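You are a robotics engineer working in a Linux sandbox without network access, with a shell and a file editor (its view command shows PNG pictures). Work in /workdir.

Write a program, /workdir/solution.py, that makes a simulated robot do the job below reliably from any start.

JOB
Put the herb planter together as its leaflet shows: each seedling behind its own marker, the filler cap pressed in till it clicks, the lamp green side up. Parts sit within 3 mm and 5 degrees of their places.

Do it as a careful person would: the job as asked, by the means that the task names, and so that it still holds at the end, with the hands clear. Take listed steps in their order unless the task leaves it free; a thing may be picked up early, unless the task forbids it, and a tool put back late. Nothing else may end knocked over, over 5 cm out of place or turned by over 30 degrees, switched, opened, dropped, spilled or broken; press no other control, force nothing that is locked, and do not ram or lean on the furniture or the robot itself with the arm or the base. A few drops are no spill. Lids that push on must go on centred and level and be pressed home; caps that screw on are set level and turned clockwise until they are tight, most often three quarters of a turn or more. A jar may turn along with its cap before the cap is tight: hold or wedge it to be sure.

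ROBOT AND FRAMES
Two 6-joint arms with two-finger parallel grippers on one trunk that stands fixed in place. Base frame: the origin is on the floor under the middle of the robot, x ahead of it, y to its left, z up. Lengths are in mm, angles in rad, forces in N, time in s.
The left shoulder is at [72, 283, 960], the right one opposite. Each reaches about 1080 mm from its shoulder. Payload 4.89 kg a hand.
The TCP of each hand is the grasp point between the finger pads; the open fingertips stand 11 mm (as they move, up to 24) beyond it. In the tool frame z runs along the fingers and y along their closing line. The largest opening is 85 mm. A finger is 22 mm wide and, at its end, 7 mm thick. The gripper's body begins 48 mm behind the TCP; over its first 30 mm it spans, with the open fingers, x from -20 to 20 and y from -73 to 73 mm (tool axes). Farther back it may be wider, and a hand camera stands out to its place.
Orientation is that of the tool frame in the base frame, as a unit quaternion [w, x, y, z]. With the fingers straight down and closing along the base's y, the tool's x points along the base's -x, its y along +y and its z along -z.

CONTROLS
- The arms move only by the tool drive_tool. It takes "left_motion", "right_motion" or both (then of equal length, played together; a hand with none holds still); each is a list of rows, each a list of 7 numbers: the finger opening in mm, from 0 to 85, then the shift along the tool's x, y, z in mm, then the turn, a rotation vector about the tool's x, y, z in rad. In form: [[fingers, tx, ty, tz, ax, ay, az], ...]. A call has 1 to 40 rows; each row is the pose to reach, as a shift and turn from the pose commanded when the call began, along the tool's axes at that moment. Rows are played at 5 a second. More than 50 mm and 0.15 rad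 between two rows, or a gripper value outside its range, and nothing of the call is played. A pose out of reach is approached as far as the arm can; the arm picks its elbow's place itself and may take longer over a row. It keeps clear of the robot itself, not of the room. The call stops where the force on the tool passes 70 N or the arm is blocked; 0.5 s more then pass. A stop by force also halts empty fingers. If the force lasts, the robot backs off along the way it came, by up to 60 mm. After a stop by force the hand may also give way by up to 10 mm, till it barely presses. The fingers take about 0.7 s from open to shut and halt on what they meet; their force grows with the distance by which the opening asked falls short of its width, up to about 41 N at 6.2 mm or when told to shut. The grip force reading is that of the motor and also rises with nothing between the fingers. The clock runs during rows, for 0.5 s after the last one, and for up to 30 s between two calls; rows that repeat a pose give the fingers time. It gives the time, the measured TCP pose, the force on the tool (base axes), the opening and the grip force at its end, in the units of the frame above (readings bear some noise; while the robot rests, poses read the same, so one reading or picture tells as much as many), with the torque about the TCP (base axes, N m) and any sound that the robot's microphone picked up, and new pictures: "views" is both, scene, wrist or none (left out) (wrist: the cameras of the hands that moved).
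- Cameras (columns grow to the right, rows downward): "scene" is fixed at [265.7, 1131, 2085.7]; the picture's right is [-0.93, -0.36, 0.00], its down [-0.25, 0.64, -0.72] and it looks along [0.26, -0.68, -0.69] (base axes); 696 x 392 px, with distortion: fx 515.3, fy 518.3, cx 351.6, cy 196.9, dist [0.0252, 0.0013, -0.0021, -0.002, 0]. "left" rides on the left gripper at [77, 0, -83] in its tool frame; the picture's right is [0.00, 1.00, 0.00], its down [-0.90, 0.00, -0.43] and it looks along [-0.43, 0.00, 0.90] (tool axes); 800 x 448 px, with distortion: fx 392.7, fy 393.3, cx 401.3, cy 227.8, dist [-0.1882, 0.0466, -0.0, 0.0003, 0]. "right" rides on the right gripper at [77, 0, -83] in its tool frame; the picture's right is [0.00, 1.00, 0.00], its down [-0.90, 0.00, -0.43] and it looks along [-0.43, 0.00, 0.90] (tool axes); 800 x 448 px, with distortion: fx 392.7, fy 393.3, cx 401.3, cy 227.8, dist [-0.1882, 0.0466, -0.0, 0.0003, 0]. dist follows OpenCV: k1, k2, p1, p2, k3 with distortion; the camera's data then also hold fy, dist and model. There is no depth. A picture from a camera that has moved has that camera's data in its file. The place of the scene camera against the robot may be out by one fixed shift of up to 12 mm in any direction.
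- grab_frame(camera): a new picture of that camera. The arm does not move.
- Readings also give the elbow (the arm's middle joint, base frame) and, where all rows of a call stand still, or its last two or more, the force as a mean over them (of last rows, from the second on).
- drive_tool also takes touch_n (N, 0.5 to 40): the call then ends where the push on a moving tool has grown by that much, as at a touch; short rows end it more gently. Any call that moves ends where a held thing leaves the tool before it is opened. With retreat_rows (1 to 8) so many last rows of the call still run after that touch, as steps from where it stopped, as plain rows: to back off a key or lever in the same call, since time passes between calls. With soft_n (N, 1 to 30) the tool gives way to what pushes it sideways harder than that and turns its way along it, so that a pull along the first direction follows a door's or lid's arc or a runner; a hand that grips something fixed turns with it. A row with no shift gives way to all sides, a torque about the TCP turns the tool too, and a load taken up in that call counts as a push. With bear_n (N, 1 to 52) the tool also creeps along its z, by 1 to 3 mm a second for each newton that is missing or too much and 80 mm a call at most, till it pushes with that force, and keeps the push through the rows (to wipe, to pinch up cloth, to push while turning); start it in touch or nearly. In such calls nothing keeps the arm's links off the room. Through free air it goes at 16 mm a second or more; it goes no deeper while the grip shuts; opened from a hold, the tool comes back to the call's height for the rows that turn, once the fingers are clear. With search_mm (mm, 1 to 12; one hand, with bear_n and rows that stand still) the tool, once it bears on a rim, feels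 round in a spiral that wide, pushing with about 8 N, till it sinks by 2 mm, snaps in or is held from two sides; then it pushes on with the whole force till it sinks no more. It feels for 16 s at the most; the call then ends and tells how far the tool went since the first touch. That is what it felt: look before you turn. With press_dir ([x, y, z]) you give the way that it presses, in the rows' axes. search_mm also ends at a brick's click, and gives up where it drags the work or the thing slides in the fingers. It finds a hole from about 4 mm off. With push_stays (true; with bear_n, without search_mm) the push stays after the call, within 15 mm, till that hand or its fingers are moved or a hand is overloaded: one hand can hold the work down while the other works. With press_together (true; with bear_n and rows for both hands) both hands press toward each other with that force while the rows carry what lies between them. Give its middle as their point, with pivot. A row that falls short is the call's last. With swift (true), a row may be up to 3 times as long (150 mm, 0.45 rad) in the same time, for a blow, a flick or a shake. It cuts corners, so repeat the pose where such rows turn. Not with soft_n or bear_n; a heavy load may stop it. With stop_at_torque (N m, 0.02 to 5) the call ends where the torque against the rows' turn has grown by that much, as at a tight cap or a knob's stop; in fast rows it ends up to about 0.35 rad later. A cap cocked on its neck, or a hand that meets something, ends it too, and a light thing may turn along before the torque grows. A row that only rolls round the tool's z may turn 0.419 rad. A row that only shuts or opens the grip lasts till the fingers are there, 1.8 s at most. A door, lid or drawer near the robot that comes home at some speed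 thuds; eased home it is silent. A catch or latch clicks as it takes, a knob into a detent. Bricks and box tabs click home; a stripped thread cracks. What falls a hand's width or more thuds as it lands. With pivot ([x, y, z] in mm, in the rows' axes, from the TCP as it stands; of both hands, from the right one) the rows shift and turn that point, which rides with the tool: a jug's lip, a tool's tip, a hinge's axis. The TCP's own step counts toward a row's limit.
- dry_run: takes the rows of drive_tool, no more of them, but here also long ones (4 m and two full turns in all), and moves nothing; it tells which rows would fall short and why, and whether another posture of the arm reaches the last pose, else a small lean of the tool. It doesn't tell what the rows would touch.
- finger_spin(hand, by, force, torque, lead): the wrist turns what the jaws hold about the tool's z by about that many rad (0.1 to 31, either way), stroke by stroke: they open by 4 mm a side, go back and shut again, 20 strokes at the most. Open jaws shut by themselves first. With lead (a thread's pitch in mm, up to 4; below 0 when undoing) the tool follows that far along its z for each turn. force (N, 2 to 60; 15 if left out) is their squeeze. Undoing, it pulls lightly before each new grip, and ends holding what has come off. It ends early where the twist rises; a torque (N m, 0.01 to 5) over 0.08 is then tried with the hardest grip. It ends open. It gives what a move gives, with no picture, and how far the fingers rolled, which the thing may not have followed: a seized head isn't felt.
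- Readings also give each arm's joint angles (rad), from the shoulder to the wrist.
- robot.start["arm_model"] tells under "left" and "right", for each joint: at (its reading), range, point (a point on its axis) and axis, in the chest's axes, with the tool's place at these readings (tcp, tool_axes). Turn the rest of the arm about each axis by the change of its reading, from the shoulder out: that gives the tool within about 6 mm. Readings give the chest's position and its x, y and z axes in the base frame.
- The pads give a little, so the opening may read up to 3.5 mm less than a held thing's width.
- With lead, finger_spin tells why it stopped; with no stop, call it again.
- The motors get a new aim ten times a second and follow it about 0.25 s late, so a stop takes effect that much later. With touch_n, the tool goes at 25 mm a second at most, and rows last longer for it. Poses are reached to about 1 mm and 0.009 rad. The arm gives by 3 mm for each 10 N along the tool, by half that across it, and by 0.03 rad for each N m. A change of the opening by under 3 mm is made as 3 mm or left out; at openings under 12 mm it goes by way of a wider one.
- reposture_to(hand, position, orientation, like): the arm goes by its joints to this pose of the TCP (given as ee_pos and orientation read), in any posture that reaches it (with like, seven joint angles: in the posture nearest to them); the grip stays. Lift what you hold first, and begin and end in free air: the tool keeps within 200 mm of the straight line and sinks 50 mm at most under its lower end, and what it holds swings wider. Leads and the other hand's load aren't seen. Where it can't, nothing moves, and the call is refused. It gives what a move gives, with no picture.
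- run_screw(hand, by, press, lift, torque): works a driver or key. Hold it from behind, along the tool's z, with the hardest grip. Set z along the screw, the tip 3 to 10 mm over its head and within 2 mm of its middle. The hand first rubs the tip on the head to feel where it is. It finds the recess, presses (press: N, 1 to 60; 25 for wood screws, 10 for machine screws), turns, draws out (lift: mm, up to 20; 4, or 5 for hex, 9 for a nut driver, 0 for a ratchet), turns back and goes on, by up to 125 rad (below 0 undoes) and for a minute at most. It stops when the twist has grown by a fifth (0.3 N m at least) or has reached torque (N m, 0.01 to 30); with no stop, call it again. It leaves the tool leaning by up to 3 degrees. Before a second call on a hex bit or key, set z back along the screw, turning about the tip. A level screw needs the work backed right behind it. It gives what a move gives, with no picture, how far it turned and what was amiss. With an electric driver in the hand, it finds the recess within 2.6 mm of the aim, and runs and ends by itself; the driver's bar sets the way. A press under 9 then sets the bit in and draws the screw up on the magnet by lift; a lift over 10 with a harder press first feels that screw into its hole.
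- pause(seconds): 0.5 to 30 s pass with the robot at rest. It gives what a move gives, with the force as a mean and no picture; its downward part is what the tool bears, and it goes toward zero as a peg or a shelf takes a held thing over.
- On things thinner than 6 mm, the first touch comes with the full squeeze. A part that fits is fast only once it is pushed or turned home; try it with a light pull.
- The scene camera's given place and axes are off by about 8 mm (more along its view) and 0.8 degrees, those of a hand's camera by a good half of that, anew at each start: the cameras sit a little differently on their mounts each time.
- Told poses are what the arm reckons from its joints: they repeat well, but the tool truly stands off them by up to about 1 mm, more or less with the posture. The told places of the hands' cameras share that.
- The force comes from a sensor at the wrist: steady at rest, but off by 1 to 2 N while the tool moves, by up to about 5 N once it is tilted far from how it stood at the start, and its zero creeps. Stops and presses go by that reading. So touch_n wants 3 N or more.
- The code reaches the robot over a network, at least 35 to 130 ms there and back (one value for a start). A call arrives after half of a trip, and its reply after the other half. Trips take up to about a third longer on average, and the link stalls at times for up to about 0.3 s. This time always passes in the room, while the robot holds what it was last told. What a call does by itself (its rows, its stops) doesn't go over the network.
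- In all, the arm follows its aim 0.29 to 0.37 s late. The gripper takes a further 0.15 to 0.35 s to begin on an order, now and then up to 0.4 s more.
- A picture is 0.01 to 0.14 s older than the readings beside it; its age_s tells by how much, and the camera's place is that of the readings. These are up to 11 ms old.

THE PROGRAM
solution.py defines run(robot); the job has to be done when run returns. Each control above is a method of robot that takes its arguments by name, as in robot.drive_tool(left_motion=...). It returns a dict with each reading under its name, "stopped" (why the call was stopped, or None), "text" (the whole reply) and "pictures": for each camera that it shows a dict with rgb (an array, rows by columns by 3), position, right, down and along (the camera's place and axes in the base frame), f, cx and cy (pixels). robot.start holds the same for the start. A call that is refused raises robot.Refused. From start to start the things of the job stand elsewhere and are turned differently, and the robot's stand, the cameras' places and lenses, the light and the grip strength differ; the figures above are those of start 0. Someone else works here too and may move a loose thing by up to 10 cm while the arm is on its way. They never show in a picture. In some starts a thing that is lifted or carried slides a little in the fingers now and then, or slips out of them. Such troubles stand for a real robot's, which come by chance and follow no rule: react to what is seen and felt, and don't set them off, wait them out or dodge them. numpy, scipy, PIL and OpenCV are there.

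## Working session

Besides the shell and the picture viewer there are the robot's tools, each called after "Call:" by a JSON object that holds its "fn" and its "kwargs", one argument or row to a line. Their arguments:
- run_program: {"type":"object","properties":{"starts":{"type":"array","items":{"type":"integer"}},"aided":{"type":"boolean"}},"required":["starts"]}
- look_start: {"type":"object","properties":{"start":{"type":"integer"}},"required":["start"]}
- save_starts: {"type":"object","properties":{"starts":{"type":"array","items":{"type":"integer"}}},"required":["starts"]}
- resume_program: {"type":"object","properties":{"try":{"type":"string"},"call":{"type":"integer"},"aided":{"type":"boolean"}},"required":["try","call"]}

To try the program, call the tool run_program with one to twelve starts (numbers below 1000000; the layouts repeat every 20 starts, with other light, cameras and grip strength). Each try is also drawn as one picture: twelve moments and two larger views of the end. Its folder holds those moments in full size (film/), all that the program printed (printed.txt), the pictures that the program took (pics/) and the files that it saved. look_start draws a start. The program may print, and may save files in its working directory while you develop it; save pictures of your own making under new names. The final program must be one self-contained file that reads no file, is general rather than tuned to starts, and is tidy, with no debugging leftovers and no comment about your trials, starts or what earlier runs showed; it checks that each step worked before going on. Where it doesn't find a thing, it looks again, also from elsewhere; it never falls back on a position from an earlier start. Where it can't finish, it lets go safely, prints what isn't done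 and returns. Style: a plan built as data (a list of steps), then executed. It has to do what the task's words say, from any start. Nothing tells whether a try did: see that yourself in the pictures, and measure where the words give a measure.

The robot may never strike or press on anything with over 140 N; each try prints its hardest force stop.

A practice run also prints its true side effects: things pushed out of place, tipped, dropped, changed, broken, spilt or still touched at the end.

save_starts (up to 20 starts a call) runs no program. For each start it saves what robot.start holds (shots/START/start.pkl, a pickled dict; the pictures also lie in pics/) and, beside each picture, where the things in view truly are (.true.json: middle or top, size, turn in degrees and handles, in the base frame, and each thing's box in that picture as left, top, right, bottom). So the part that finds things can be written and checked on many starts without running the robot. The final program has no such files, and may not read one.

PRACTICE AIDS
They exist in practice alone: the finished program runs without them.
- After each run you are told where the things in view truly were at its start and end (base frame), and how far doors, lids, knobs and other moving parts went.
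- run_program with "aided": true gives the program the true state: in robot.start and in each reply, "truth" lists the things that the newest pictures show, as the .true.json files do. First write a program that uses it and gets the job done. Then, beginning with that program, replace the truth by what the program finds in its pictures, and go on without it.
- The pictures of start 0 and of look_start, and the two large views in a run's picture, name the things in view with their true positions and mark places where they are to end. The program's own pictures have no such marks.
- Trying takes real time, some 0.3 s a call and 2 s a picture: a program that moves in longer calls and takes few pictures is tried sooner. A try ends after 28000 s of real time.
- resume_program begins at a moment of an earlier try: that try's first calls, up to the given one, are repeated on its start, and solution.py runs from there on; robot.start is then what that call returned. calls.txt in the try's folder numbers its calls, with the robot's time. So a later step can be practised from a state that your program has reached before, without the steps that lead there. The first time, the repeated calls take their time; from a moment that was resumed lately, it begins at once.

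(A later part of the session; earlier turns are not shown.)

```bash
cd /workdir; cat src/e_bench.py
```

```text
# ---------------------------------------------------------------- the table top

TABLE = np.array([(590, -720), (1100, 720)])  # where parts are looked for
# Likely errors of a pose, as fit takes them.
STANDING = (0.5, 0.5, 6, 3, 3, 1.5)  # of a part that was sighted upright
TUMBLED = (6, 6, 6, 4, 4, 5)         # of one that was sighted in another way
KNOWN = (0.7, 0.7, 3, 2.5, 2.5, 0.6)  # of one that was measured before
STEADY = (0.15, 0.15, 0.6, 2, 2, 0.6)  # of the planter
# Pictures of the left half of the table, as x, y, yaw and tilt; those of the right half mirror them.
SWEEPS = [[(780, y, 0, 20) for y in (460, 240, 20)],
          [(690, y, 25, -10) for y in (520, 300, 80)] + [(950, y, -30, 15) for y in (80, 300, 520)]]
# Pictures of one spot, as yaw and tilt.
ALL_ROUND = ((-70, 10), (0, -10), (70, 10))
FAR_APART = ((-75, 28), (0, -20), (75, 28))
FROM_THE_FRONT = ((-40, 30), (0, 35), (40, 30))


def good(found):
    return found.edges > 0.56 and found.colours > 0.55 and found.count > 20


def leaning(target, yaw, tilt, distance):
    """The tool's pose from which its camera looks at a point."""
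    axes = turn(Z, yaw) @ turn(Y, -tilt) @ DOWN
    return shift(*target) @ axes @ pose(LENS[:3, :3]) @ shift(z=-distance) @ inverse(LENS)


def spins(shape, at):
    """The poses that look like a given one, that one first where the part is not round."""
    if shape.rounded:
        level = np.degrees(np.arctan2(-at[2, 1], -at[2, 0])) if angle(at[:3, 2], Z) > 10 else 0
        return [at @ turn(Z, level + spin) for spin in range(0, 360, 15)]
    return [at, at @ turn(Z, 180)] if shape.half_turn else [at]


def nearest(shape, seat, at):
    """Of the poses that look like seat, the one that is the least turn away from at."""
    if shape.rounded:
        return pose((swing(at[:3, 2], seat[:3, 2]) @ at)[:3, :3], seat[:3, 3])
    return min(spins(shape, seat), key=lambda spun: turned(spun, at))


class Bench:
    """What is known of the table top, and the ways over it."""

    def __init__(self, robot, kinds):
        self.arms = [Arm(robot, side) for side in ('right', 'left')]
        self.things = []
        self.missing = [Thing(kind) for kind in kinds]
        self.letdowns = []  # grips that failed: the part's kind, its pose and the tool's
        self.table = 750.0

    def all(self, kind):
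        return [thing for thing in self.things if thing.kind == kind]

    def others(self, *left_out):
        return [thing for thing in self.things if thing not in left_out]

    def solid(self, *left_out):
        """The parts, which can hide one another."""
        return [thing for thing in self.others(*left_out) if thing.kind not in ('holder', 'leaflet')]

    def holder(self, thing):
        """The holder that a thing stands in, if it stands on a board."""
        foot = thing.at @ shift(z=-thing.shape.height)
        on_board = abs(foot[2, 3] - self.table - BOARD) < 4.5 and angle(foot[:3, 2], Z) < 8
        return [Thing('holder', foot @ shift(z=thing.shape.socket))] * bool(on_board and thing.shape.socket)

    def relocate(self, thing, at):
        """Notes a thing's new pose; the planter moves as a whole."""
        if thing.fitted:
            motion = at @ inverse(thing.at)
            for part in self.things:
                part.at = motion @ part.at if part.fitted else part.at
        thing.at = at

    def lose(self, thing):
        self.things.remove(thing)
        self.missing.insert(0, thing)

    # ------------------------------------------------------------ getting about

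    def gaps(self, arm, tool, opening, things, load=None, floor=None):
        """The room that a pose leaves to the floor and to each thing, beyond a safe margin."""
        groups = [carry(tool, points) for points in hand_points(round(opening))]
        groups += [arm.posture(tool).bones, np.zeros((0, 3)) if load is None else carry(tool, load)]
        points = np.vstack(groups)
        margins = np.repeat([1, 3, 6, 64, 2], [len(group) for group in groups])
        floor = self.table + BOARD if floor is None else floor
        return np.array([(points[:, 2] - margins).min() - floor]
                        + [(thing.distance(points, margins + 20) - margins).min() for thing in things])

    def route(self, arm, goal):
        """Corners of a way to a pose that keeps the arm and its load clear of everything."""
        load = carry(arm.hold, arm.load.shape.skin) if arm.load else None
        things = self.others(arm.load)

        def room(tool):
            return self.gaps(arm, tool, arm.opening, things, load)

        ends = [(end, room(end)) for end in (arm.aim, goal)]

        def clear(tool, margin):
            needed = np.min([gaps - 2 + 0.2 * apart(tool, end) for end, gaps in ends], axis=0)
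            return arm.reaches(tool, 0) and (room(tool) >= np.minimum(needed, margin)).all()

        top = max(arm.aim[2, 3], goal[2, 3])
        for margin in (18, 6):
            for rise, back in sorted(product((0, 30, 70, 120, 170, 230), (0, 90, 200)), key=sum):
                corners = [arm.drawn_in(shift(z=top + rise - end[2, 3]) @ end, back) for end, _ in ends] + [goal]
                legs = [leg for leg in zip([arm.aim] + corners, corners) if not np.allclose(*leg, atol=1e-3)]
                if all(clear(tool, margin) for leg in legs for tool in arm.line(*leg, 22, 9)):
                    return [end for _, end in legs] or [goal]
        raise Trouble(f'there is no clear way for the {arm.side} arm')

    def park(self, arm):
        rest = shift(500, 500 * arm.sign, 1100) @ DOWN
        if apart(arm.aim, rest) > 10:
            arm.move(*self.route(arm, rest))

    def go(self, arm, goal, look=False):
        """Takes an arm to a pose, with the other one out of its way."""
        for other in self.arms:
            if other is not arm:
                self.park(other)
        return arm.move(*self.route(arm, goal), look=look)

    def look_over(self, arm, target, yaw, tilt):
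        """A picture of a point, from above the tallest part."""
        ceiling = max([self.table + 210] + [thing.skin[:, 2].max() for thing in self.solid() if thing.fitted]) + 25
        for distance in range(280, 520, 10):
            tool = leaning(target, yaw, tilt, distance)
            if carry(tool, np.vstack(hand_points(OPEN)))[:, 2].min() > ceiling:
                break
        arm.opening, tool = OPEN, arm.drawn_in(tool)
        for _ in range(8):
            if self.gaps(arm, tool, OPEN, self.things).min() < 15:
                tool = arm.drawn_in(shift(z=12) @ tool, 16)
        return self.go(arm, tool, look=True)

    def look_around(self, arm, target, angles=ALL_ROUND):
        facing = arm.posture(leaning(target, 0, 0, 300)).pan * (angles != FROM_THE_FRONT)
        return [self.look_over(arm, target, facing + yaw, tilt) for yaw, tilt in angles]

    def sweep(self, arm, stops):
        return [self.look_over(arm, (x, y * arm.sign, self.table + 40), yaw * arm.sign, tilt)
                for x, y, yaw, tilt in stops]

    def handiest(self, target):
        """The free arm that has the least far to reach to a point."""
        return min((arm for arm in self.arms if not arm.load), key=lambda arm: np.linalg.norm(target - arm.shoulder))

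    # ------------------------------------------------------------ finding things

    def measure(self, thing, views, freedom=KNOWN, reach=4.0, calibrate=False):
        """Fits a thing to pictures, from where it is thought to be."""
        views = [view for view in views if view.covers(thing.skin)] or views
        return fit(views, thing.kind, thing.at, freedom, self.solid(thing) + self.holder(thing), reach,
                   shift(*thing.middle), calibrate)

    def confirm(self, thing, views):
        """Makes sure that a thing is where it was, and notes its pose more exactly."""
        found = self.measure(thing, views, STEADY if thing.fitted else KNOWN)
        if good(found):
            self.relocate(thing, found.at)
        elif found.colours < 0.4 or found.count > 20 and (found.edges < 0.4 or apart(found.at, thing.at) > 2.5):
            thing.doubtful = True
            raise Trouble(f'the {thing.kind} is not where it was')

    def stances(self, thing, effort):
        """Poses to search for, with the search's step and their likely errors.

        By effort: as laid out, turned any way, fallen over, on top of something, leaning on something.
        """
        shape = thing.shape
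        big = shape.skin[:, 0].max() > 100
        step = 7.0 if big else 3.0 if effort < 2 else 4.5
        stride = min(15, np.degrees(1.6 * step / shape.skin[:, 0].max()))
        feet = [thing.skin[:, 2].min() - self.table] if thing.fitted and thing.at is not None else shape.stands
        yaws, leans = np.arange(0, 180 if shape.half_turn and effort < 2 else 360, stride), [turn(X, 0)]
        if effort == 0:
            yaws = [side + off for side in range(0, 180 if shape.half_turn else 360, 90)
                    for off in stride * np.arange(-2, 3)]
        if effort > 1 and (thing.fitted or thing.kind == 'leaflet') or effort == 1 and shape.rounded:
            feet = []
        elif effort > 1:
            feet = (0, BOARD) if effort == 2 else range(0, 100, 11)
            leans += [turn(X, lean) for lean in shape.lies]
        if effort > 2 and big and thing.at is not None:
            yaws = np.degrees(np.arctan2(thing.at[1, 0], thing.at[0, 0])) + stride * np.arange(-8, 9)
        if effort > 3:
            leans = ([turn(axis, lean) for axis in (X, Y) for lean in (-28, -14, 14, 28)] if big else
                     [turn(X, lean) for lean in range(15, 180, 15)])
        poses = [shift(z=self.table + foot) @ shape.resting(lean, yaw) for foot, lean in product(feet, leans)
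                 for yaw in ([0] if shape.rounded and abs(lean[2, 2]) > 0.999 else yaws)]
        return poses, step, STANDING if effort < 2 else TUMBLED

    def sightings(self, thing, views, region, effort):
        """The poses at which the pictures clearly show a thing's kind, the best first."""
        stances, step, freedom = self.stances(thing, effort)
        rough = not views[0].arm.calibrated
        guesses = search(views, thing.shape, stances, *region, step) if stances else []
        fits = [self.measure(Thing(thing.kind, guess), views, freedom, step * (2 if rough else 1.5), rough)
                for guess in guesses]
        fits = sorted(filter(good, fits), key=lambda found: (0.5 - found.edges) * found.count ** 0.5)
        return [found.at for found in fits]

    def believable(self, kind, at):
        """Whether a sighting is of no part that is known, nor one at which the fingers failed twice."""
        new = Thing(kind, at)
        if sum(kind == failed and apart(at, where) < 12 for failed, where, _ in self.letdowns) > 1:
            return False
        return all(np.linalg.norm(new.middle - thing.middle) > 20 and np.mean(thing.distance(new.skin, 2) < 1) < 0.2
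                   for thing in self.all(kind))

    def gather(self, kind, views, region, effort):
        """Notes the missing things of a kind that the pictures show."""
        wanted = [thing for thing in self.missing if thing.kind == kind]
        for at in self.sightings(wanted[0], views, region, effort) if wanted else ():
            if wanted and self.believable(kind, at):
                thing = wanted.pop(0)
                if thing.at is None:
                    thing.at = nearest(thing.shape, at, turn(Z, -45))
                self.relocate(thing, nearest(thing.shape, at, thing.at))
                self.missing.remove(thing)
                self.things.append(thing)

    def gather_all(self, albums, efforts):
        """Searches sets of pictures, each with its region, for all that is missing."""
        for effort, (views, region) in product(range(efforts), albums):
            for kind in dict.fromkeys(thing.kind for thing in self.missing):
                self.gather(kind, views, region, effort)

    def half(self, arm):
        """An arm's half of the table."""
        return np.c_[TABLE[:, 0], sorted([-60 * arm.sign, TABLE[1, 1] * arm.sign])]

    def comb(self, sweeps):
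        """Searches the whole table for missing parts, from one set of directions after another."""
        for stops in sweeps:
            if any(thing.kind != 'leaflet' for thing in self.missing):
                free = [arm for arm in self.arms if not arm.load]
                self.gather_all([(self.sweep(arm, stops), self.half(arm) if len(free) > 1 else TABLE)
                                 for arm in free], 4)

    def calibrate(self, arm, kind):
        """Finds how a camera sits on its hand, from all round a big part. Returns the pictures."""
        arm.move(shift(z=max(0, 1080 - arm.aim[2, 3])) @ arm.aim)
        for thing in self.all(kind):
            self.lose(thing)
        for stops in SWEEPS:
            views = self.sweep(arm, stops)
            for effort in range(2):
                self.gather(kind, views, TABLE, effort)
            if self.all(kind):
                break
        else:
            raise Trouble(f'the {kind} is not to be seen')
        gauge = self.all(kind)[0]
        views += self.look_around(arm, gauge.at[:3, 3], FAR_APART)
        for reach in (12, 3):
            found = self.measure(gauge, views, (1, 1, 3, 8, 8, 8), reach, calibrate=True)
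            gauge.at, arm.mount = found.at, found.mount
        if found.edges < 0.7:
            arm.mount = np.eye(4)
            raise Trouble(f'the pictures of the {kind} disagree')
        height = found.at[2, 3] - gauge.shape.height - gauge.shape.stands[0]
        self.table = (self.table + height) / 2 if any(other.calibrated for other in self.arms) else height
        arm.calibrated = True
        return views

    def balance(self, arm, views):
        """Sets a camera's colours so that the trough is white."""
        for trough in self.all('trough'):
            points = carry(trough.at, trough.shape.patches[0][1])
            seen = np.vstack([view.smooth[tuple(view.project(points[view.shows(points)]).astype(int).T[::-1])]
                              for view in views])
            if len(seen):
                arm.balance = 1 / np.median(seen / seen.mean(axis=1, keepdims=True), axis=0)
        for view in views:
            view.cache.clear()
```

```bash
cd /workdir; sed -n 1,270p src/f_steps.py
```

```text
# ---------------------------------------------------------------- the plan

# point: where the pads meet the part; heading: 0 closes along its y; bite: how far the
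# fingertips go beyond the point; squeeze and spread: the openings to hold and to clear it;
# tilts: how far the tool may lean from the part's z; cost: how much other grips are preferred.
Grip = namedtuple('Grip', 'point heading width bite squeeze spread tilts cost')
UPRIGHT = (0, 10, 20, 30, 38, 45, 52, -10, -20, -30, -38, -45, -52)
STEEP = (52, 60, 70, -60, -70)
CROSSWISE = (77, 90, 105, -77, -90, -105)
UPENDED = (120, 135, -120, -135)
GRIPS = {
    'float': [Grip((0, 0, -16), 0, 12, 10, 0, 32, UPRIGHT[:7], 0),
              Grip((0, 0, -22), 0, 12, 2, 0, 32, STEEP, 15),
              Grip((0, 0, -50), 0, 12, 6, 0, 32, CROSSWISE, 10)],
    'deck': [Grip((0, -34.4, -4), heading, 51, bite, 0, 62, tilts, 0) for heading in (0, 180)
             for bite, tilts in ((4.5, (0,)), (3, (10, -10)))]
            + [Grip((x, 12, -4), heading, 29, 4.5, 0, 42, (0,), 15) for x in (-36, 36) for heading in (90, 270)],
    'cup': [Grip((0, 0, -4), 0, 53, 4, 48.5, 68, UPRIGHT + STEEP[1:], 0),
            Grip((0, 0, -7), 0, 53, 10, 48.5, 68, CROSSWISE, 0),
            Grip((0, 0, -38), 0, 39, 6, 35, 62, UPENDED, 10)],
    'seedling': [Grip((0, 0, -6), 0, 32, 6, 30, 47, UPRIGHT + STEEP[1:], 0),
                 Grip((0, 0, -12), 0, 32, 10, 30, 47, CROSSWISE, 0)],
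    'marker': [Grip((0, 0, -7), heading, 38, bite, 0, 49, tilts, 6 - bite) for heading in (90, 270)
               for bite, tilts in ((6, UPRIGHT), (-3, (70, -70)), (-5, (60, -60)), (0.8, (90, -90)))],
    'cap': [Grip((0, 0, -4), 0, 36, 4, 33, 48, UPRIGHT, 0),
            Grip((0, 0, -7), 0, 36, -2, 33, 48, (45, 52, 60, -45, -52) + UPENDED, 15)],
    'post': [Grip((0, 0, -40), 0, 14, 14, 0, 34, UPRIGHT[:7], 0),
             Grip((0, 0, -65), 0, 14, 14, 0, 34, UPRIGHT[3:7], -3),
             *[Grip((0, 0, -65), 0, 14, bite, 0, 34, (tilt, -tilt), 30 - 3 * bite)
               for tilt, bite in ((70, 2), (60, 0), (48, -2.5))],
             Grip((0, 0, -100), 0, 14, 5, 0, 34, (90, -90), 10)],
    'lamp': [Grip((x, 0, -6), heading, 36, 7, 0, 50, UPRIGHT, abs(x) / 3)
             for x in (0, -25, 25, -50, 50) for heading in (0, 180)],
}
FINGERTIPS = Grip((0, 0, 0), 0, 0, 0, 0, 0, UPRIGHT[:3], 0)

# gauges: the big parts on which the right and the left camera are calibrated.
Survey = namedtuple('Survey', 'title gauges')
# seat: the part's top on its base; entry: how far it goes in; hover: how far over its seat it is
# lined up; drop: how far over it it may be let go; push: the force with which it may feel for its
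# hole; hides: it covers its base, which has to be measured before it is fetched.
Insert = namedtuple('Insert', 'title kind base seat entry hover drop push hides', defaults=(0, 10, False))
Press = namedtuple('Press', 'title kind forces')
Check = namedtuple('Check', 'title')

COLUMNS = {'sage': -CUP_PITCH, 'dill': 0.0, 'mint': CUP_PITCH}
PLAN = [
    Survey('find the parts', ('deck', 'trough')),
    Insert('float into its tube', 'float', 'trough', (*FLOAT_AT, 36), 35, 50),
    Insert('deck onto the trough', 'deck', 'trough', (0, 0, 10), 6, 56, drop=2, hides=True),
    *[Insert(f'net cup for the {herb}', 'cup', 'deck', (COLUMNS[herb], CUP_ROW, 10), 45, 60, drop=12)
      for herb in reversed(HERBS)],
    *[Insert(f'{herb} seedling', f'{herb} seedling', 'deck', (COLUMNS[herb], CUP_ROW, 27), 53, 66, drop=10, push=0)
      for herb in HERBS],
    *[Insert(f'{herb} marker', f'{herb} marker', 'deck', (COLUMNS[herb], SLOT_ROW, 26), 24, 38, drop=6)
      for herb in HERBS],
    Insert('filler cap into its hole', 'cap', 'deck', (*CAP_AT, 14), 5, 26, drop=3),
    Press('filler cap pressed till it clicks', 'cap', (12, 20, 28, 36, 44, 52)),
    Insert('left post', 'post', 'deck', (-POST_SPAN, CUP_ROW, 154), 45, 58),
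    Insert('right post', 'post', 'deck', (POST_SPAN, CUP_ROW, 154), 45, 58),
    Insert('lamp, green side up', 'lamp', 'deck', (0, CUP_ROW, 151), 19, 34, hides=True),
    Check('last look at the planter'),
]
MOST_TRIES = 10

# ---------------------------------------------------------------- handling parts

STAND_OFF = 70.0
# Likely errors of a held part about the tool's axes: as it was gripped, and after it has slid.
IN_HAND = (0.3, 0.8, 0.3, 0.5, 0.5, 0.8)
SLID = (0.5, 5, 0.5, 3, 0.6, 3)
Berth = namedtuple('Berth', 'at entry hover drop push')  # a pose to take a part from or bring it to
Way = namedtuple('Way', 'cost arm grip hold tool')       # hold: the tool in the part's frame


def holds(shape, grips):
    """The ways to grip a part: their cost, the grip, and the tool in the part's frame."""
    ways = []
    for grip in grips:
        for tilt in grip.tilts:
            tool = (shift(*grip.point) @ turn(Z, grip.heading) @ turn(Y, -tilt) @ DOWN
                    @ shift(z=grip.bite - fingertip(grip.width)))
            if shape.distance(carry(tool, hand_points(grip.spread)[2]), 20).min() > 3:
                ways.append((grip.cost + 3 * (tilt < 0), grip, tool))
    return ways


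def squared(held, planned, point):
    """A part's pose in the tool's frame, once the pads have centred it and squared it to themselves."""
    held = swing(held[:3, :3] @ planned[1, :3], Y) @ pose(held[:3, :3]), carry(held, point) * [1, 0, 1]
    return shift(*held[1]) @ held[0] @ shift(*-np.asarray(point))


def sits(shape, at, seat):
    """Whether a pose is that of a seat."""
    seat = nearest(shape, seat, at)
    x, y, z = carry(at, -Z * min(shape.height / 2, 25)) - carry(seat, -Z * min(shape.height / 2, 25))
    return np.hypot(x, y) < 2.5 and abs(z) < 3 and turned(at, seat) < 4


class Hands(Bench):
    """Takes parts up and puts them down."""

    def best_way(self, arm, grip, hold, thing, berth, limit=np.inf, lax=0):
        """The easiest way for the hand to meet a part in a berth; its cost is endless if there is none."""
        things, best = self.others(thing), Way(np.inf, arm, grip, hold, None)
        floor = min(self.table + BOARD, carry(berth.at, thing.shape.skin)[:, 2].min())
        for count, spun in enumerate(spins(thing.shape, berth.at)):
            tool = spun @ hold
            lean = angle(tool[:3, 2], -Z)
            cost = lean / 10 + (lean / 17) ** 2 + 40 * count * thing.shape.half_turn
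            if cost > min(limit, best.cost) or not all(
                    arm.reaches(stop, 4 - lax) for stop in (tool, tool @ shift(z=-STAND_OFF), shift(z=berth.hover) @ tool)):
                continue
            posture = arm.posture(tool)
            cost += abs(posture.roll) / 60 + 60 / (posture.slack + 5)
            cost += 12 * sum(apart(tool, failed) < 15 and turned(tool, failed) < 25 for *_, failed in self.letdowns)
            if cost > min(limit, best.cost):
                continue
            gaps = self.gaps(arm, tool, grip.width, things, floor=floor)
            if berth.drop and -berth.drop - lax < gaps.min() < 0:
                tool = shift(z=min(0.3 - gaps.min(), berth.drop)) @ tool
                gaps = self.gaps(arm, tool, grip.width, things, floor=floor)
            passes = [(tool @ shift(z=-back), grip.spread) for back in (0, 15, 35, STAND_OFF)]
            for stop, opening in passes + [(shift(z=berth.hover * share) @ tool, grip.width) for share in (0.5, 1)]:
                if gaps.min() >= -lax:
                    gaps = np.minimum(gaps, self.gaps(arm, stop, opening, things, floor=floor))
            cost += 6 * np.sum(np.clip(1 - gaps / 10, 0, 1) ** 2)
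            if gaps.min() >= -lax and cost < best.cost:
                best = Way(cost, arm, grip, hold, tool)
        return best

    def way_in(self, arm, berth):
        """The way to bring the held thing into a berth, if need be with less than the usual room."""
        for lax in (0, 3):
            way = self.best_way(arm, arm.grip, inverse(arm.hold), arm.load, berth, lax=lax)
            if way.cost < np.inf:
                return way
        return None

    def choose(self, thing, start, goal, options):
        """The arm and grip with which a thing can be both taken from one berth and put into another."""
        best = Way(np.inf, None, None, None, None)
        for cost, arm, grip, hold in options:
            take = self.best_way(arm, grip, hold, thing, start, best.cost - cost)
            cost += take.cost
            if cost < best.cost:
                cost += self.best_way(arm, grip, hold, thing, goal, best.cost - cost).cost
                best = take._replace(cost=cost) if cost < best.cost else best
        return best

    def options(self, thing, berth=None):
        """All arms and grips for a thing, or those that can meet it in a berth."""
        return [(cost, arm, grip, hold) for cost, grip, hold in holds(thing.shape, GRIPS[thing.kind.split()[-1]])
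                for arm in self.arms if not berth or self.best_way(arm, grip, hold, thing, berth).cost < np.inf]

    def rests(self, thing, at):
        """Berths in which a thing may wait: where it is at a pose, or in front of the trough."""
        shape, lying = thing.shape, Thing(thing.kind, at)
        spots = [(*lying.middle[:2], lying.skin[:, 2].min())]
        spots += [(*carry(trough.at, (0, -125, 0))[:2], self.table) for trough in self.all('trough')]
        leans = [0] * (0 in shape.stands) + [lean for lean in shape.lies if lean < 120]
        for spot, lean in product(spots, leans):
            for yaw in range(0, 360, 30) if lean else [0]:
                rest = shift(*spot) @ shape.resting(turn(X, lean), yaw)
                skin = carry(rest, shape.skin)
                if (spot[2] < self.table + 12 and skin[:, 0].min() > TABLE[0, 0] + 25
                        and all(other.distance(skin, 10).min() > 8 for other in self.others(thing))):
                    yield Berth(rest, 0, 40, 4, 0)

    def detour(self, thing, start, goal):
        """A way to a rest from which a thing can go to its goal, or at least is no longer upside down."""
        takes, puts = self.options(thing, start), self.options(thing, goal)
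        best = Way(np.inf, None, None, None, None), None
        for rest in self.rests(thing, thing.at):
            way = self.choose(thing, start, rest, takes)
            if way.cost < best[0].cost:
                onward = self.choose(thing, rest._replace(drop=0), goal, puts).cost
                cost = way.cost + (min(onward, 200) if thing.at[2, 2] < -0.5 else onward)
                best = (way._replace(cost=cost), rest) if cost < best[0].cost else best
        return best

    def fetch(self, thing, way, rise):
        """Takes a thing and lifts it clear."""
        arm, grip, hold = way.arm, way.grip, inverse(thing.at) @ way.tool
        arm.opening = grip.spread
        views = [self.go(arm, way.tool @ shift(z=-STAND_OFF), look=True)]
        self.letdowns.append((thing.kind, thing.at, way.tool))
        self.confirm(thing, views)
        arm.move(thing.at @ hold @ shift(z=-STAND_OFF))
        thing.doubtful, arm.grip = True, grip
        if arm.feel(arm.aim[:3, 2] * STAND_OFF, 5):
            if apart(arm.at, thing.at @ hold) > 3:
                raise Trouble(f'the hand met something on its way to the {thing.kind}')
            hold = inverse(thing.at) @ arm.aim @ shift(z=-1.5)
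        views.append(arm.move(thing.at @ hold, look=True))
        self.confirm(thing, views)
        miss = carry(inverse(arm.at), (thing.at @ hold)[:3, 3]) * [1, 1, 0]
        if np.linalg.norm(miss) > 0.7:
            arm.move(arm.aim @ shift(*miss))
        held = inverse(arm.at) @ thing.at
        arm.fingers(grip.squeeze)
        if abs(arm.width - grip.width) > 4:
            raise Trouble(f'the fingers missed the {thing.kind}')
        self.letdowns.pop()
        self.things += self.holder(thing)
        thing.home, thing.doubtful = thing.at, False
        arm.load, arm.setbacks, arm.sounds = thing, 0, ''
        arm.hold = arm.gripped = squared(held, inverse(hold), carry(hold, fingertip(grip.width) * Z))
        self.look_at_load(arm, arm.move(shift(z=rise) @ arm.aim, look=True))

    def look_at_load(self, arm, view):
        """Sees how the held thing sits in the fingers, and whether it is still there."""
        thing, pads = arm.load, view.tool @ shift(z=12)
        guess = view.tool @ arm.gripped
        found = fit([view], thing.kind, guess, IN_HAND, frame=pads)
        if found.edges < 0.75:
            guesses = [shift(z=-sunk) @ about(pads[:3, 3], turn(pads[:3, 1], swung)) @ guess
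                       for sunk, swung in product((0, 5, 10), (0, -7, 7, -15, 15))]
            slid = max((fit([view], thing.kind, at, SLID, reach=4, frame=pads) for at in guesses),
                       key=lambda other: other.edges * good(other))
            if good(slid) and slid.edges > found.edges + 0.17:
                found, arm.gripped = slid, inverse(view.tool) @ slid.at
        if not good(found) and (found.colours < 0.3 or arm.width < max(arm.grip.squeeze + 0.25, 1.5)):
            arm.load, thing.doubtful = None, True
            raise Trouble(f'the {thing.kind} has left the {arm.side} hand')
        arm.hold = inverse(view.tool) @ found.at if good(found) else arm.gripped
        thing.at = view.tool @ arm.hold

    def lower(self, arm, goal, berth, early):
        """Lowers the held thing by feel till the tool is at its goal, or early mm over it.
        Returns how far it stayed over that."""
        def left():
            return arm.at[2, 3] - goal[2, 3] - early

        stopped = arm.feel(-Z * max(0.1, left() + early - berth.entry - 4), 3.5)
        if not stopped:
            arm.trim(shift(z=berth.entry + 4) @ goal)
        beyond = 3 if berth.push and not early else 0.5 - min(early, 0.5)
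        for height, stride in ((berth.entry - early - 6, 1.2), (6, 3.5), (-beyond, 1.2)):
            if not stopped and left() > max(height, -beyond) + 0.5:
                stopped = arm.feel(-Z * (left() - max(height, -beyond)), stride)
        for _ in range(2):
            if touched(stopped) and berth.push and left() > 2:
                arm.push(berth.push, search_mm=3)
                if left() > berth.entry - early - 3:
                    break
        return left()

    def release(self, arm):
        """Opens the fingers and draws the hand back. Returns a picture of what it has left."""
        if arm.load:
            arm.load.doubtful, arm.load = True, None
        arm.fingers(arm.grip.spread)
        arm.grip = None
        return arm.move(arm.drawn_in(arm.aim @ shift(z=-STAND_OFF)), look=True)

    def set_down(self, arm, berths):
        """Puts the held thing into the first of the berths that it can be brought to."""
        for berth in berths:
            if way := self.way_in(arm, berth):
                self.go(arm, shift(z=berth.hover) @ way.tool)
                self.lower(arm, way.tool, berth, 0)
                break
        else:
            arm.feel(-Z * (arm.load.skin[:, 2].min() - self.table), 3.5)
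        self.release(arm)

    def put_back(self, arm):
```

```bash
cd /workdir; sed -n 270,520p src/f_steps.py; cat dev/hooks.py dev/lib.py dev/sv.py dev/sf.py build.sh
```

```text
    def put_back(self, arm):
        thing = arm.load
        socket = thing.shape.socket * bool(self.holder(Thing(thing.kind, thing.home)))
        self.things = [other for other in self.things if other.kind != 'holder' or other.distance(
            carry(thing.home, [(0, 0, -thing.shape.height)]))[0] > 0]
        home = Berth(thing.home, socket, 60, 3, 8 * bool(socket and not thing.shape.leafy))
        self.set_down(arm, [home, *self.rests(thing, thing.home)])


# ---------------------------------------------------------------- doing the steps

class Job(Hands):
    """Carries the steps of a plan out, and keeps track of those that are done."""

    def __init__(self, robot, plan):
        super().__init__(robot, ['trough', *(step.kind for step in plan if isinstance(step, Insert)), 'leaflet'])
        self.plan = plan
        self.done = {}  # the steps that are done, each with its part
        self.missing[0].fitted = True

    def undone(self):
        return [step for step in self.plan if step not in self.done]

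    def carry_out(self, step):
        action = {Survey: self.survey, Insert: self.insert, Press: self.press, Check: self.check}[type(step)]
        self.done[step] = action(step)

    def the(self, kind):
        """The known things of a kind, after a search of the table if there are none."""
        for sweeps in ([], SWEEPS):
            self.comb(sweeps)
            if self.all(kind):
                return self.all(kind)[0]
        raise Trouble(f'the {kind} is not to be seen')

    def berth(self, step):
        return Berth(self.the(step.base).at @ shift(*step.seat), step.entry, step.hover, step.drop, step.push)

    def base(self):
        """The part by which the planter's place is told."""
        return next((deck for deck in self.all('deck') + self.missing if deck.kind == 'deck' and deck.fitted),
                    next(iter(self.all('trough')), None))

    # ------------------------------------------------------------ the steps

    def survey(self, step):
        albums = [(self.calibrate(arm, gauge), self.half(arm)) for arm, gauge in zip(self.arms, step.gauges)]
        for arm, (views, _) in zip(self.arms, albums):
            self.balance(arm, views)
        self.gather('leaflet', [view for views, _ in albums for view in views], TABLE, 0)
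        self.gather_all(albums, 3)
        self.comb(SWEEPS[1:])

    def insert(self, step):
        loose = [thing for thing in self.all(step.kind) if not thing.fitted]
        arm = next((arm for arm in self.arms if arm.load), None)
        if arm and arm.load not in loose:
            self.put_back(arm)
            raise Trouble('another part was in the hand')
        thing = next((thing for thing in loose if not arm and sits(thing.shape, thing.at, self.berth(step).at)), None)
        if not thing:
            thing = self.deliver(arm or self.take(step), step)
        thing.fitted, thing.doubtful = True, False
        return thing

    def take(self, step):
        """Gets a part for a step into a hand that can bring it to its seat. Returns the arm."""
        for _ in range(4):
            if all(thing.fitted for thing in self.all(step.kind)):
                self.comb(SWEEPS)
            goal = self.berth(step)
            starts = {thing: Berth(thing.at, 0, step.hover, 0, 0) for thing in self.all(step.kind) if not thing.fitted}
            if not starts:
                raise Trouble(f'no {step.kind} is to be seen')
            ways = {thing: self.choose(thing, start, goal, self.options(thing)) for thing, start in starts.items()}
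            thing = min(ways, key=lambda thing: ways[thing].cost)
            way, rest = (ways[thing], None) if ways[thing].cost < np.inf else self.detour(thing, starts[thing], goal)
            if way.cost == np.inf:
                thing.doubtful = True
                self.letdowns.append((thing.kind, thing.at, thing.at))
                raise Trouble(f'there is no way to grip the {thing.kind}')
            if step.hides:
                base = self.the(step.base)
                self.confirm(base, self.look_around(way.arm, base.at[:3, 3]))
            self.fetch(thing, way, step.hover)
            if not rest:
                return way.arm
            self.set_down(way.arm, [rest, starts[thing]._replace(drop=4)])
            self.hunt(thing)
        raise Trouble(f'the {step.kind} does not come to lie handily')

    def line_up(self, arm, step):
        """Brings the held thing over its seat, by sight. Returns the tool's pose with the thing
        seated, and how far over that it has to be let go."""
        thing, planned = arm.load, arm.gripped
        way = self.way_in(arm, self.berth(step))
        if not way:
            raise Trouble(f'the {thing.kind} cannot be brought to its seat as it is held')
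        early = round((way.tool @ arm.hold)[2, 3] - self.berth(step).at[2, 3], 2)
        view = self.go(arm, shift(z=step.hover - early) @ way.tool, look=True)
        for last in (False, False, True):
            self.look_at_load(arm, view)
            if apart(arm.gripped, planned) > 3 or turned(arm.gripped, planned) > 3:
                raise Trouble(f'the {thing.kind} has slid in the fingers')
            if not step.hides:
                self.confirm(self.the(step.base), [view])
            hover = shift(z=step.hover) @ nearest(thing.shape, self.berth(step).at, thing.at)
            motion = hover @ inverse(thing.at)
            if last or apart(hover, thing.at) < 1.5 and turned(hover, thing.at) < 0.5:
                break
            view = arm.move(motion @ arm.aim, look=True)
        goal = pose((motion @ arm.aim)[:3, :3], (motion @ view.tool)[:3, 3])
        arm.move(shift(*arm.aim[:3, 3] - arm.at[:3, 3]) @ goal)
        return shift(z=-step.hover) @ goal, early

    def deliver(self, arm, step):
        """Puts the held thing into its seat, lets go and looks at it."""
        thing = arm.load
        goal, early = self.line_up(arm, step)
        berth = self.berth(step)
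        if self.lower(arm, goal, berth, early) > np.clip(step.entry / 2, 3, 6):
            arm.move(shift(z=goal[2, 3] + step.hover - arm.aim[2, 3]) @ arm.aim)
            raise Trouble(f'the {thing.kind} did not go in')
        thing.at = nearest(thing.shape, berth.at, thing.at)
        arm.hold = inverse(arm.at) @ thing.at
        if self.astray(thing, [self.release(arm)]):
            raise Trouble(f'the {thing.kind} does not seem to sit right')
        return thing

    def press(self, step):
        cap = self.the(step.kind)
        berth = Berth(cap.at, 0, 20, 0, 0)
        way = min((self.best_way(arm, grip, hold, cap, berth)._replace(hold=cost)
                   for cost, grip, hold in holds(cap.shape, [FINGERTIPS]) for arm in self.arms),
                  key=lambda way: way.cost + way.hold)
        if way.cost == np.inf:
            raise Trouble(f'there is no way to press the {cap.kind}')
        arm, hold, heard = way.arm, inverse(cap.at) @ way.tool, any('snap' in arm.sounds for arm in self.arms)
        arm.opening = 0
        self.confirm(self.base(), [self.go(arm, way.tool @ shift(z=-STAND_OFF), look=True)])
        arm.move(shift(z=10) @ cap.at @ hold)
        arm.grip, arm.sounds = FINGERTIPS, ''
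        if not touched(arm.feel(-Z * 16, 1.5)):
            cap.doubtful = True
            raise Trouble(f'the {cap.kind} is not under the fingers')
        for force in step.forces:
            arm.push(force)
            if heard or 'snap' in arm.sounds:
                break
        self.release(arm)
        if not heard and 'snap' not in arm.sounds:
            print(f'No click was heard from the {cap.kind}; it is looked at instead.')
            views = self.look_around(arm, cap.middle)
            self.confirm(self.base(), views)
            if self.measure(cap, views, STANDING).at[2, 3] > cap.at[2, 3]:
                raise Trouble(f'the {cap.kind} is not home')
        return cap

    def check(self, step):
        base = self.the('deck')
        views = self.look_around(self.handiest(base.middle), base.middle + 50 * Z, FROM_THE_FRONT)
        self.confirm(base, views)
        for thing in self.mounted():
            thing.doubtful = self.astray(thing, views)
        if any(thing.doubtful for thing in self.things):
            raise Trouble('a part does not seem to sit right')

    # ------------------------------------------------------------ putting things right

    def mounted(self):
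        """The parts that sit in the planter's trough and deck."""
        return [thing for thing in self.things if thing.fitted and thing.kind not in ('trough', 'deck')]

    def astray(self, thing, views):
        """Whether the pictures show that a thing is not in the seat that it was put in."""
        step = next((step for step, part in self.done.items() if part is thing and isinstance(step, Insert)), None)
        seat = self.berth(step).at if step else thing.at
        found = self.measure(thing, views, (1, 1, 1, 2, 2, 1 if len(views) == 1 else 3))
        if good(found):
            return not sits(thing.shape, found.at, seat)
        return found.colours < 0.3 or found.count > 40 and found.edges < 0.3

    def hunt(self, thing):
        """Finds a thing again whose place is in doubt, and whatever it may have upset."""
        spot = np.r_[np.clip(thing.middle[:2], *TABLE), min(thing.middle[2], self.table + 60)]
        views = self.look_around(self.handiest(spot), spot)
        album = [(views, (spot[:2] - 170, spot[:2] + 170))]
        held = [arm.load for arm in self.arms]
        near = [other for other in self.solid(*held) if other.distance(spot[None])[0] < 150 or other is thing]
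        for other in near:
            if other is self.base() or not other.fitted:
                found = self.measure(other, views, STEADY if other.fitted else TUMBLED if other.doubtful else KNOWN)
                if good(found):
                    self.relocate(other, found.at)
                elif other.doubtful or found.count > 40:
                    self.lose(other)
        self.gather_all(album, 2)
        for other in near:
            if other in self.mounted() and self.base() in self.things and self.astray(other, views):
                self.done = {step: part for step, part in self.done.items() if part is not other}
                other.fitted = False
                self.lose(other)
        for other in near:
            other.doubtful = False
        self.gather_all(album, 5)
        self.comb(SWEEPS)

    def recover(self):
        """Frees the hands after a trouble, unless it is worth going on, and finds what is in doubt."""
        for arm in self.arms:
            if arm.load:
                arm.setbacks += 1
                self.look_at_load(arm, arm.look())
                if arm.setbacks > 3:
                    self.put_back(arm)
            elif arm.grip:
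                self.release(arm)
        while doubts := [thing for thing in self.things if thing.doubtful]:
            self.hunt(doubts[0])

    def finish(self):
        """Lets go of what is still held and takes both hands away."""
        for arm, _ in product(self.arms, range(3)):
            try:
                if arm.load:
                    self.look_at_load(arm, arm.look())
                    self.put_back(arm)
                elif arm.grip:
                    self.release(arm)
                self.park(arm)
            except Trouble as trouble:
                print(f'While clearing away: {trouble}')


def run(robot):
    job, troubles = Job(robot, PLAN), Counter()
    while job.undone() and troubles[job.undone()[0]] < MOST_TRIES:
        try:
            job.recover()
            job.carry_out(job.undone()[0])
        except Trouble as trouble:
            step = job.undone()[0]
            troubles[step] += 1
            print(f'{step.title}: {trouble}')
    job.finish()
    print('Not done: ' + '; '.join(step.title for step in job.undone()) if job.undone() else 'The planter is done.')

# ======== dev hooks
import pickle, time, base64, builtins, traceback
np.set_printoptions(precision=2, suppress=True, linewidth=200)
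_trace = open(globals().get('TRACE', 'trace.txt'), 'w'); _t0 = time.process_time()
_SAVE = not globals().get('MOCK')
_views = []; _state = {'calls': 0, 't': 0}
def trace(*a):
    builtins.print('%6.1f %4.0f' % (time.process_time() - _t0, _state['t']), *a, file=_trace); _trace.flush()
def print(*a):
    trace('PRINT', *a); builtins.print(*a)
_vi = View.__init__
def _view_init(self, picture, arm):
    _vi(self, picture, arm); self.n = len(_views); _views.append(1)
    if _SAVE:
        picture = dict(picture); picture['rgb'] = cv2.imencode('.png', np.ascontiguousarray(picture['rgb']))[1]
        rec = dict(picture=picture, side=arm.side, at=arm.at, width=arm.width, mount=arm.mount, balance=arm.balance, truth=_state.get('last'),
                   things=[(t.kind, t.at) for t in _state['bench'].things], load=(arm.load.kind, arm.hold) if arm.load else None)
        pickle.dump(rec, open('view%03d.pkl' % self.n, 'wb'))
    trace('view', self.n, arm.side, arm.at[:3, 3], 'call', _state['calls'])
View.__init__ = _view_init
_fit = fit; _fits = []
def fit(views, kind, guess, freedom, things=(), reach=3.0, frame=None, calibrate=False):
    f = _fit(views, kind, guess, freedom, things, reach, frame, calibrate)
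    _fits.append(dict(views=[v.n for v in views], kind=kind, guess=guess, freedom=freedom, things=[(t.kind, t.at) for t in things], reach=reach, frame=frame, at=f.at, mount=views[0].arm.mount))
    if (good(f) or not _state.get('searching')) and freedom != SLID or freedom == SLID and good(f) and apart(f.at, _state['hand']) + turned(f.at, _state['hand']) > 4:
        trace('  fit#%d' % (len(_fits) - 1), kind, [v.n for v in views], f.at[:3, 3], 'd', f.at[:3, 3] - guess[:3, 3], np.degrees(rotvec(f.at @ inverse(guess))), 'e%.2f c%.2f n%d' % (f.edges, f.colours, f.count), 'HAND' * (freedom == IN_HAND) + 'SLID' * (freedom == SLID))
    if freedom == IN_HAND: _state['hand'] = f.at
    return f
class _Spy:
    def __init__(self, robot): self._r = robot; self.start = robot.start; self.Refused = robot.Refused
    def __getattr__(self, name):
        f = getattr(self._r, name)
        def call(**kw):
            o = f(**kw); _state['calls'] += 1; _state['t'] = o.get('time_s', _state['t'])
            if 'truth' in o: _state['last'] = o['truth']
            extra = {k: v for k, v in o.items() if not k.startswith(('left_', 'right_', 'chest', 'stopped in')) and k not in ('pictures', 'truth', 'text', 'time_s') and 'joints allow' not in k and v is not None}
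            opts = {k: v for k, v in kw.items() if 'motion' not in k and k not in ('views', 'press_dir')}
            side = 'left' if 'left_motion' in kw else 'right'
            if name == 'drive_tool' and (extra or opts or np.allclose(np.array(kw[side + '_motion'])[:, 1:], 0, atol=1e-6)):
                trace('  call', _state['calls'], side, opts, o[side + '_ee_pos'], 'F', o[side + '_contact_force'], 'w', kw[side + '_motion'][0][0], o[side + '_grip_width'], o[side + '_finger_force'],
                      {k: 'TOUCH' if touched(str(v)) else str(v)[:260] for k, v in extra.items()} or '')
            return o
        return call
_run = run
def run(robot):
    try:
        _run(_Spy(robot))
    except Exception:
        trace(traceback.format_exc()); raise
    finally:
        trace('end')
        if _SAVE: pickle.dump(_fits, open('fits.pkl', 'wb'))
def _wrap(cls, name, before=None, after=None):
    old = getattr(cls, name)
    def new(self, *a, **k):
        if before: before(self, *a, **k)
        out = old(self, *a, **k)
        if after: after(out, self, *a, **k)
        return out
    setattr(cls, name, new)
def _off(out, self, poses, *a, **k):
    last = poses[-1]
    if not out and 'bear_n' not in k and (apart(last, self.at) > 2 or turned(last, self.at) > 0.9):
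        trace('  OFF call', _state['calls'], self.side, 'aim', last[:3, 3], 'off', self.at[:3, 3] - last[:3, 3], np.degrees(rotvec(self.at @ inverse(last))))
_wrap(Arm, 'drive', after=_off)
_wrap(Bench, 'sightings', lambda *a: _state.update(searching=True), lambda out, self, thing, views, region, effort: (_state.update(searching=False), effort > 1 and trace('  searched', thing.kind, effort, len(out))))
_wrap(Bench, 'calibrate', after=lambda out, self, arm, kind: trace('CAL', arm.side, self.all(kind)[0].at[:3, 3], 'mount', arm.mount[:3, 3], np.degrees(rotvec(arm.mount))))
_wrap(Bench, 'lose', lambda self, thing: trace('LOSE', thing.kind, thing.at[:3, 3]))
_wrap(Job, 'hunt', lambda self, thing: trace('HUNT', thing.kind, thing.at[:3, 3]), lambda out, self, thing: trace('HUNTED', thing.kind, thing.at[:3, 3], thing.at[:3, 2], [t.kind for t in self.missing]))
_wrap(Hands, 'put_back', lambda self, arm: trace('PUTBACK', arm.load.kind))
_wrap(Hands, 'detour', after=lambda out, self, thing, *a: trace('DETOUR', thing.kind, out[0].cost, out[1] and (out[1].at[:3, 3], out[1].at[:3, 2])))
_wrap(Hands, 'fetch', lambda self, thing, way, rise: trace('FETCH', thing.kind, thing.at[:3, 3], way.arm.side, 'cost %.1f' % way.cost, way.grip[:4], 'tilt %.0f' % angle(way.tool[:3, 2], -thing.at[:3, 2]), 'slack %.0f roll %.0f' % way.arm.posture(way.tool)[:2]))
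_wrap(Hands, 'lower', after=lambda out, self, arm, goal, berth, early: trace('LOWERED', arm.load.kind, 'left %.1f early %.1f' % (out, early), 'side', (arm.at - goal)[:2, 3], 'tool', goal[:3, 2], 'roll %.0f' % arm.posture(goal).roll))
def _dump(job):
    arms = [dict(mount=a.mount, balance=a.balance, calibrated=a.calibrated, opening=a.opening, aim=a.aim, sounds=a.sounds) for a in job.arms]
    every = job.things + job.missing
    things = [({k: v for k, v in vars(t).items() if k != 'shape'}, t in job.things) for t in every]
    done = {s.title: every.index(t) if t else None for s, t in job.done.items()}
    pickle.dump(dict(arms=arms, things=things, table=job.table, done=done), open('state%03d.pkl' % _state['calls'], 'wb'))
def _step(self, step):
    if _SAVE and not any(a.load or a.grip for a in self.arms): _dump(self)
    trace('STATE', _state['calls'], step.title)
_wrap(Job, 'carry_out', _step)
def _init(out, self, *a):
    _state['bench'] = self
    if 'RESUME' not in globals(): return
    _state['calls'], blob = RESUME
    d = pickle.loads(base64.b64decode(blob)); self.table = d['table']
    for arm, v in zip(self.arms, d['arms']): vars(arm).update(v)
    every, self.missing = [], []
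    for v, known in d['things']:
        t = Thing(v['kind']); vars(t).update(v); every.append(t); (self.things if known else self.missing).append(t)
    self.done = {s: None if d['done'][s.title] is None else every[d['done'][s.title]] for s in PLAN if s.title in d['done']}
_wrap(Job, '__init__', after=_init)
import glob, pickle, time, sys
_src=''.join(open(f).read() for f in sorted(glob.glob('/workdir/src/*.py')))
exec(compile(_src,'src','exec'),globals())
STARTS=(0,4,5,7,8,10,11,12,14,17,18,19)
class FakeArm:
    def __init__(s,side):
        s.side=side; s.width=85; s.camera_offset=np.zeros(3); s.mount=np.eye(4); s.balance=np.ones(3,np.float32)
def load(s):
    L=pickle.load(open(f'/workdir/runs/006_start{s}/log.pkl','rb'))
    arms={k:FakeArm(k) for k in ('left','right')}
    views=[]
    offs={'left':[],'right':[]}
    for o in L:
        side=list(o['pictures'])[0]; a=arms[side]; a.width=o[side+'_grip_width']; a.at=shift(*o[side+'_ee_pos'])
        v=View(o['pictures'][side],a); views.append(v)
    truth={}
    for o in L:
        for t in o['truth']: truth[(t['name'],tuple(t['centre']))]=t
    return arms,views,list(truth.values())
NAMES={'planter trough':'trough','water-level float':'float','planter deck':'deck','net cup':'cup','lamp post':'post','grow lamp':'lamp','filler cap':'cap'}
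def true_pose(t):
    k=NAMES.get(t['name'],t['name'])
    if k not in SHAPES: return k,None
    top=t['foot_top_z'][1]
    if 'seedling' in k: top=t['foot_top_z'][0]+68
    return k,shift(t['centre'][0],t['centre'][1],top)@turn(Z,t['yaw'])
def draw(view,items,img=None,scale=1):
    im=(view.rgb[:,:,::-1].copy() if img is None else img)
    if scale!=1 and img is None: im=cv2.resize(im,None,fx=scale,fy=scale,interpolation=cv2.INTER_CUBIC)
    for shape,at,col in items:
        p=placed_edges(view,shape,at)[0]; it=Thing.__new__(Thing); it.shape=shape; it.at=at
        p=p[view.shows(p,[it])]
        for u in (view.project(p)+0.5)*scale-0.5: cv2.circle(im,(int(round(u[0]*16)),int(round(u[1]*16))),12,col,-1,cv2.LINE_AA,4)
    return im
np.set_printoptions(precision=2,suppress=True,linewidth=200)
def view_of(run,n,mount=None,arms={}):
    r=pickle.load(open(f'/workdir/runs/{run}/view{n:03d}.pkl','rb'))
    if r['picture']['rgb'].ndim<3: r['picture']['rgb']=cv2.imdecode(r['picture']['rgb'],1)
    a=arms.setdefault((run,r['side']),FakeArm(r['side'])); a.at=r['at']; a.width=r['width']; a.mount=r['mount'] if mount is None else mount; a.balance=r['balance']
    v=View(r['picture'],a); v.rec=r; v.n=n
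    return v
def fits_of(run): return pickle.load(open(f'/workdir/runs/{run}/fits.pkl','rb'))
def label(im,t):
    cv2.putText(im,str(t),(6,22),0,0.7,(0,0,0),4); cv2.putText(im,str(t),(6,22),0,0.7,(0,255,255),2); return im
def sheet(ims,cols,path):
    while len(ims)%cols: ims.append(np.zeros_like(ims[0]))
    cv2.imwrite('/workdir/v/'+path,np.vstack([np.hstack(ims[i:i+cols]) for i in range(0,len(ims),cols)]))
from lib import *
# raw views: run n n n
run=sys.argv[1]; ns=[int(a) for a in sys.argv[2:]]
ims=[label(view_of(run,n).rec['picture']['rgb'][:,:,::-1].copy(),n) for n in ns]
if len(ims)>6: ims=[cv2.resize(i,None,fx=0.65,fy=0.65,interpolation=cv2.INTER_AREA) for i in ims]
sheet(ims,min(len(ims),2 if len(ims)<=6 else 3),'sv.png')
from lib import *
# fit overlays: run fit#[:view,view] ...   (crops around the part)
def overlay(run,f,n,tag,S=400):
    v=view_of(run,n,f['mount']); sh=SHAPES[f['kind']]
    u=np.clip(v.project(carry(f['at'],sh.skin)),0,[WIDE,HIGH]); c=(u.min(0)+u.max(0))/2; half=max((u.max(0)-u.min(0)).max()/2+10,40); sc=S/2/half
    M=np.array([[sc,0,S/2-sc*c[0]],[0,sc,S/2-sc*c[1]]])
    im=cv2.warpAffine(v.rgb[:,:,::-1],M,(S,S),flags=cv2.INTER_CUBIC)
    p,nr,tg,w,cl=find_edges(v,sh,f['at'],[Thing(f['kind'],f['at'])]+[Thing(*t) for t in f['things']],2.0)
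    miss=dot(v.project(p)-tg,nr)*min(1,apart(v.eye,f['at'])/200)
    for q,m,c_ in zip(v.project(p)@M[:,:2].T+M[:,2],miss,cl):
        cv2.circle(im,(int(q[0]*16),int(q[1]*16)),18,(0,255,0) if abs(m)<0.9 and c_>0.25 else (0,0,255),-1,cv2.LINE_AA,4)
    return label(im,f"{tag} {f['kind']} v{n}")
if __name__=='__main__':
    run=sys.argv[1]; F=fits_of(run); jobs=[]
    for a in sys.argv[2:]:
        k=int(a.split(':')[0]); f=F[k]
        jobs+=[(f,n,f'#{k}') for n in ([int(x) for x in a.split(':')[1].split(',')] if ':' in a else f['views'][-2:])]
    S=400 if len(jobs)>4 else 700
    ims=[overlay(run,*j,S) for j in jobs]
    sheet(ims,min(len(ims),4 if len(ims)>6 else 3 if len(ims)>4 else 2),'sf.png')
#!/bin/bash
# build.sh [RUN CALL]  dev build, optionally resuming from a saved state
cd /workdir; cat src/*.py dev/hooks.py > solution.py
if [ -n "$1" ]; then echo "RESUME = ($2, '$(base64 -w0 runs/$1/state$(printf %03d $2).pkl)')" >> solution.py; fi
python -c "import ast;ast.parse(open('solution.py').read())"
```

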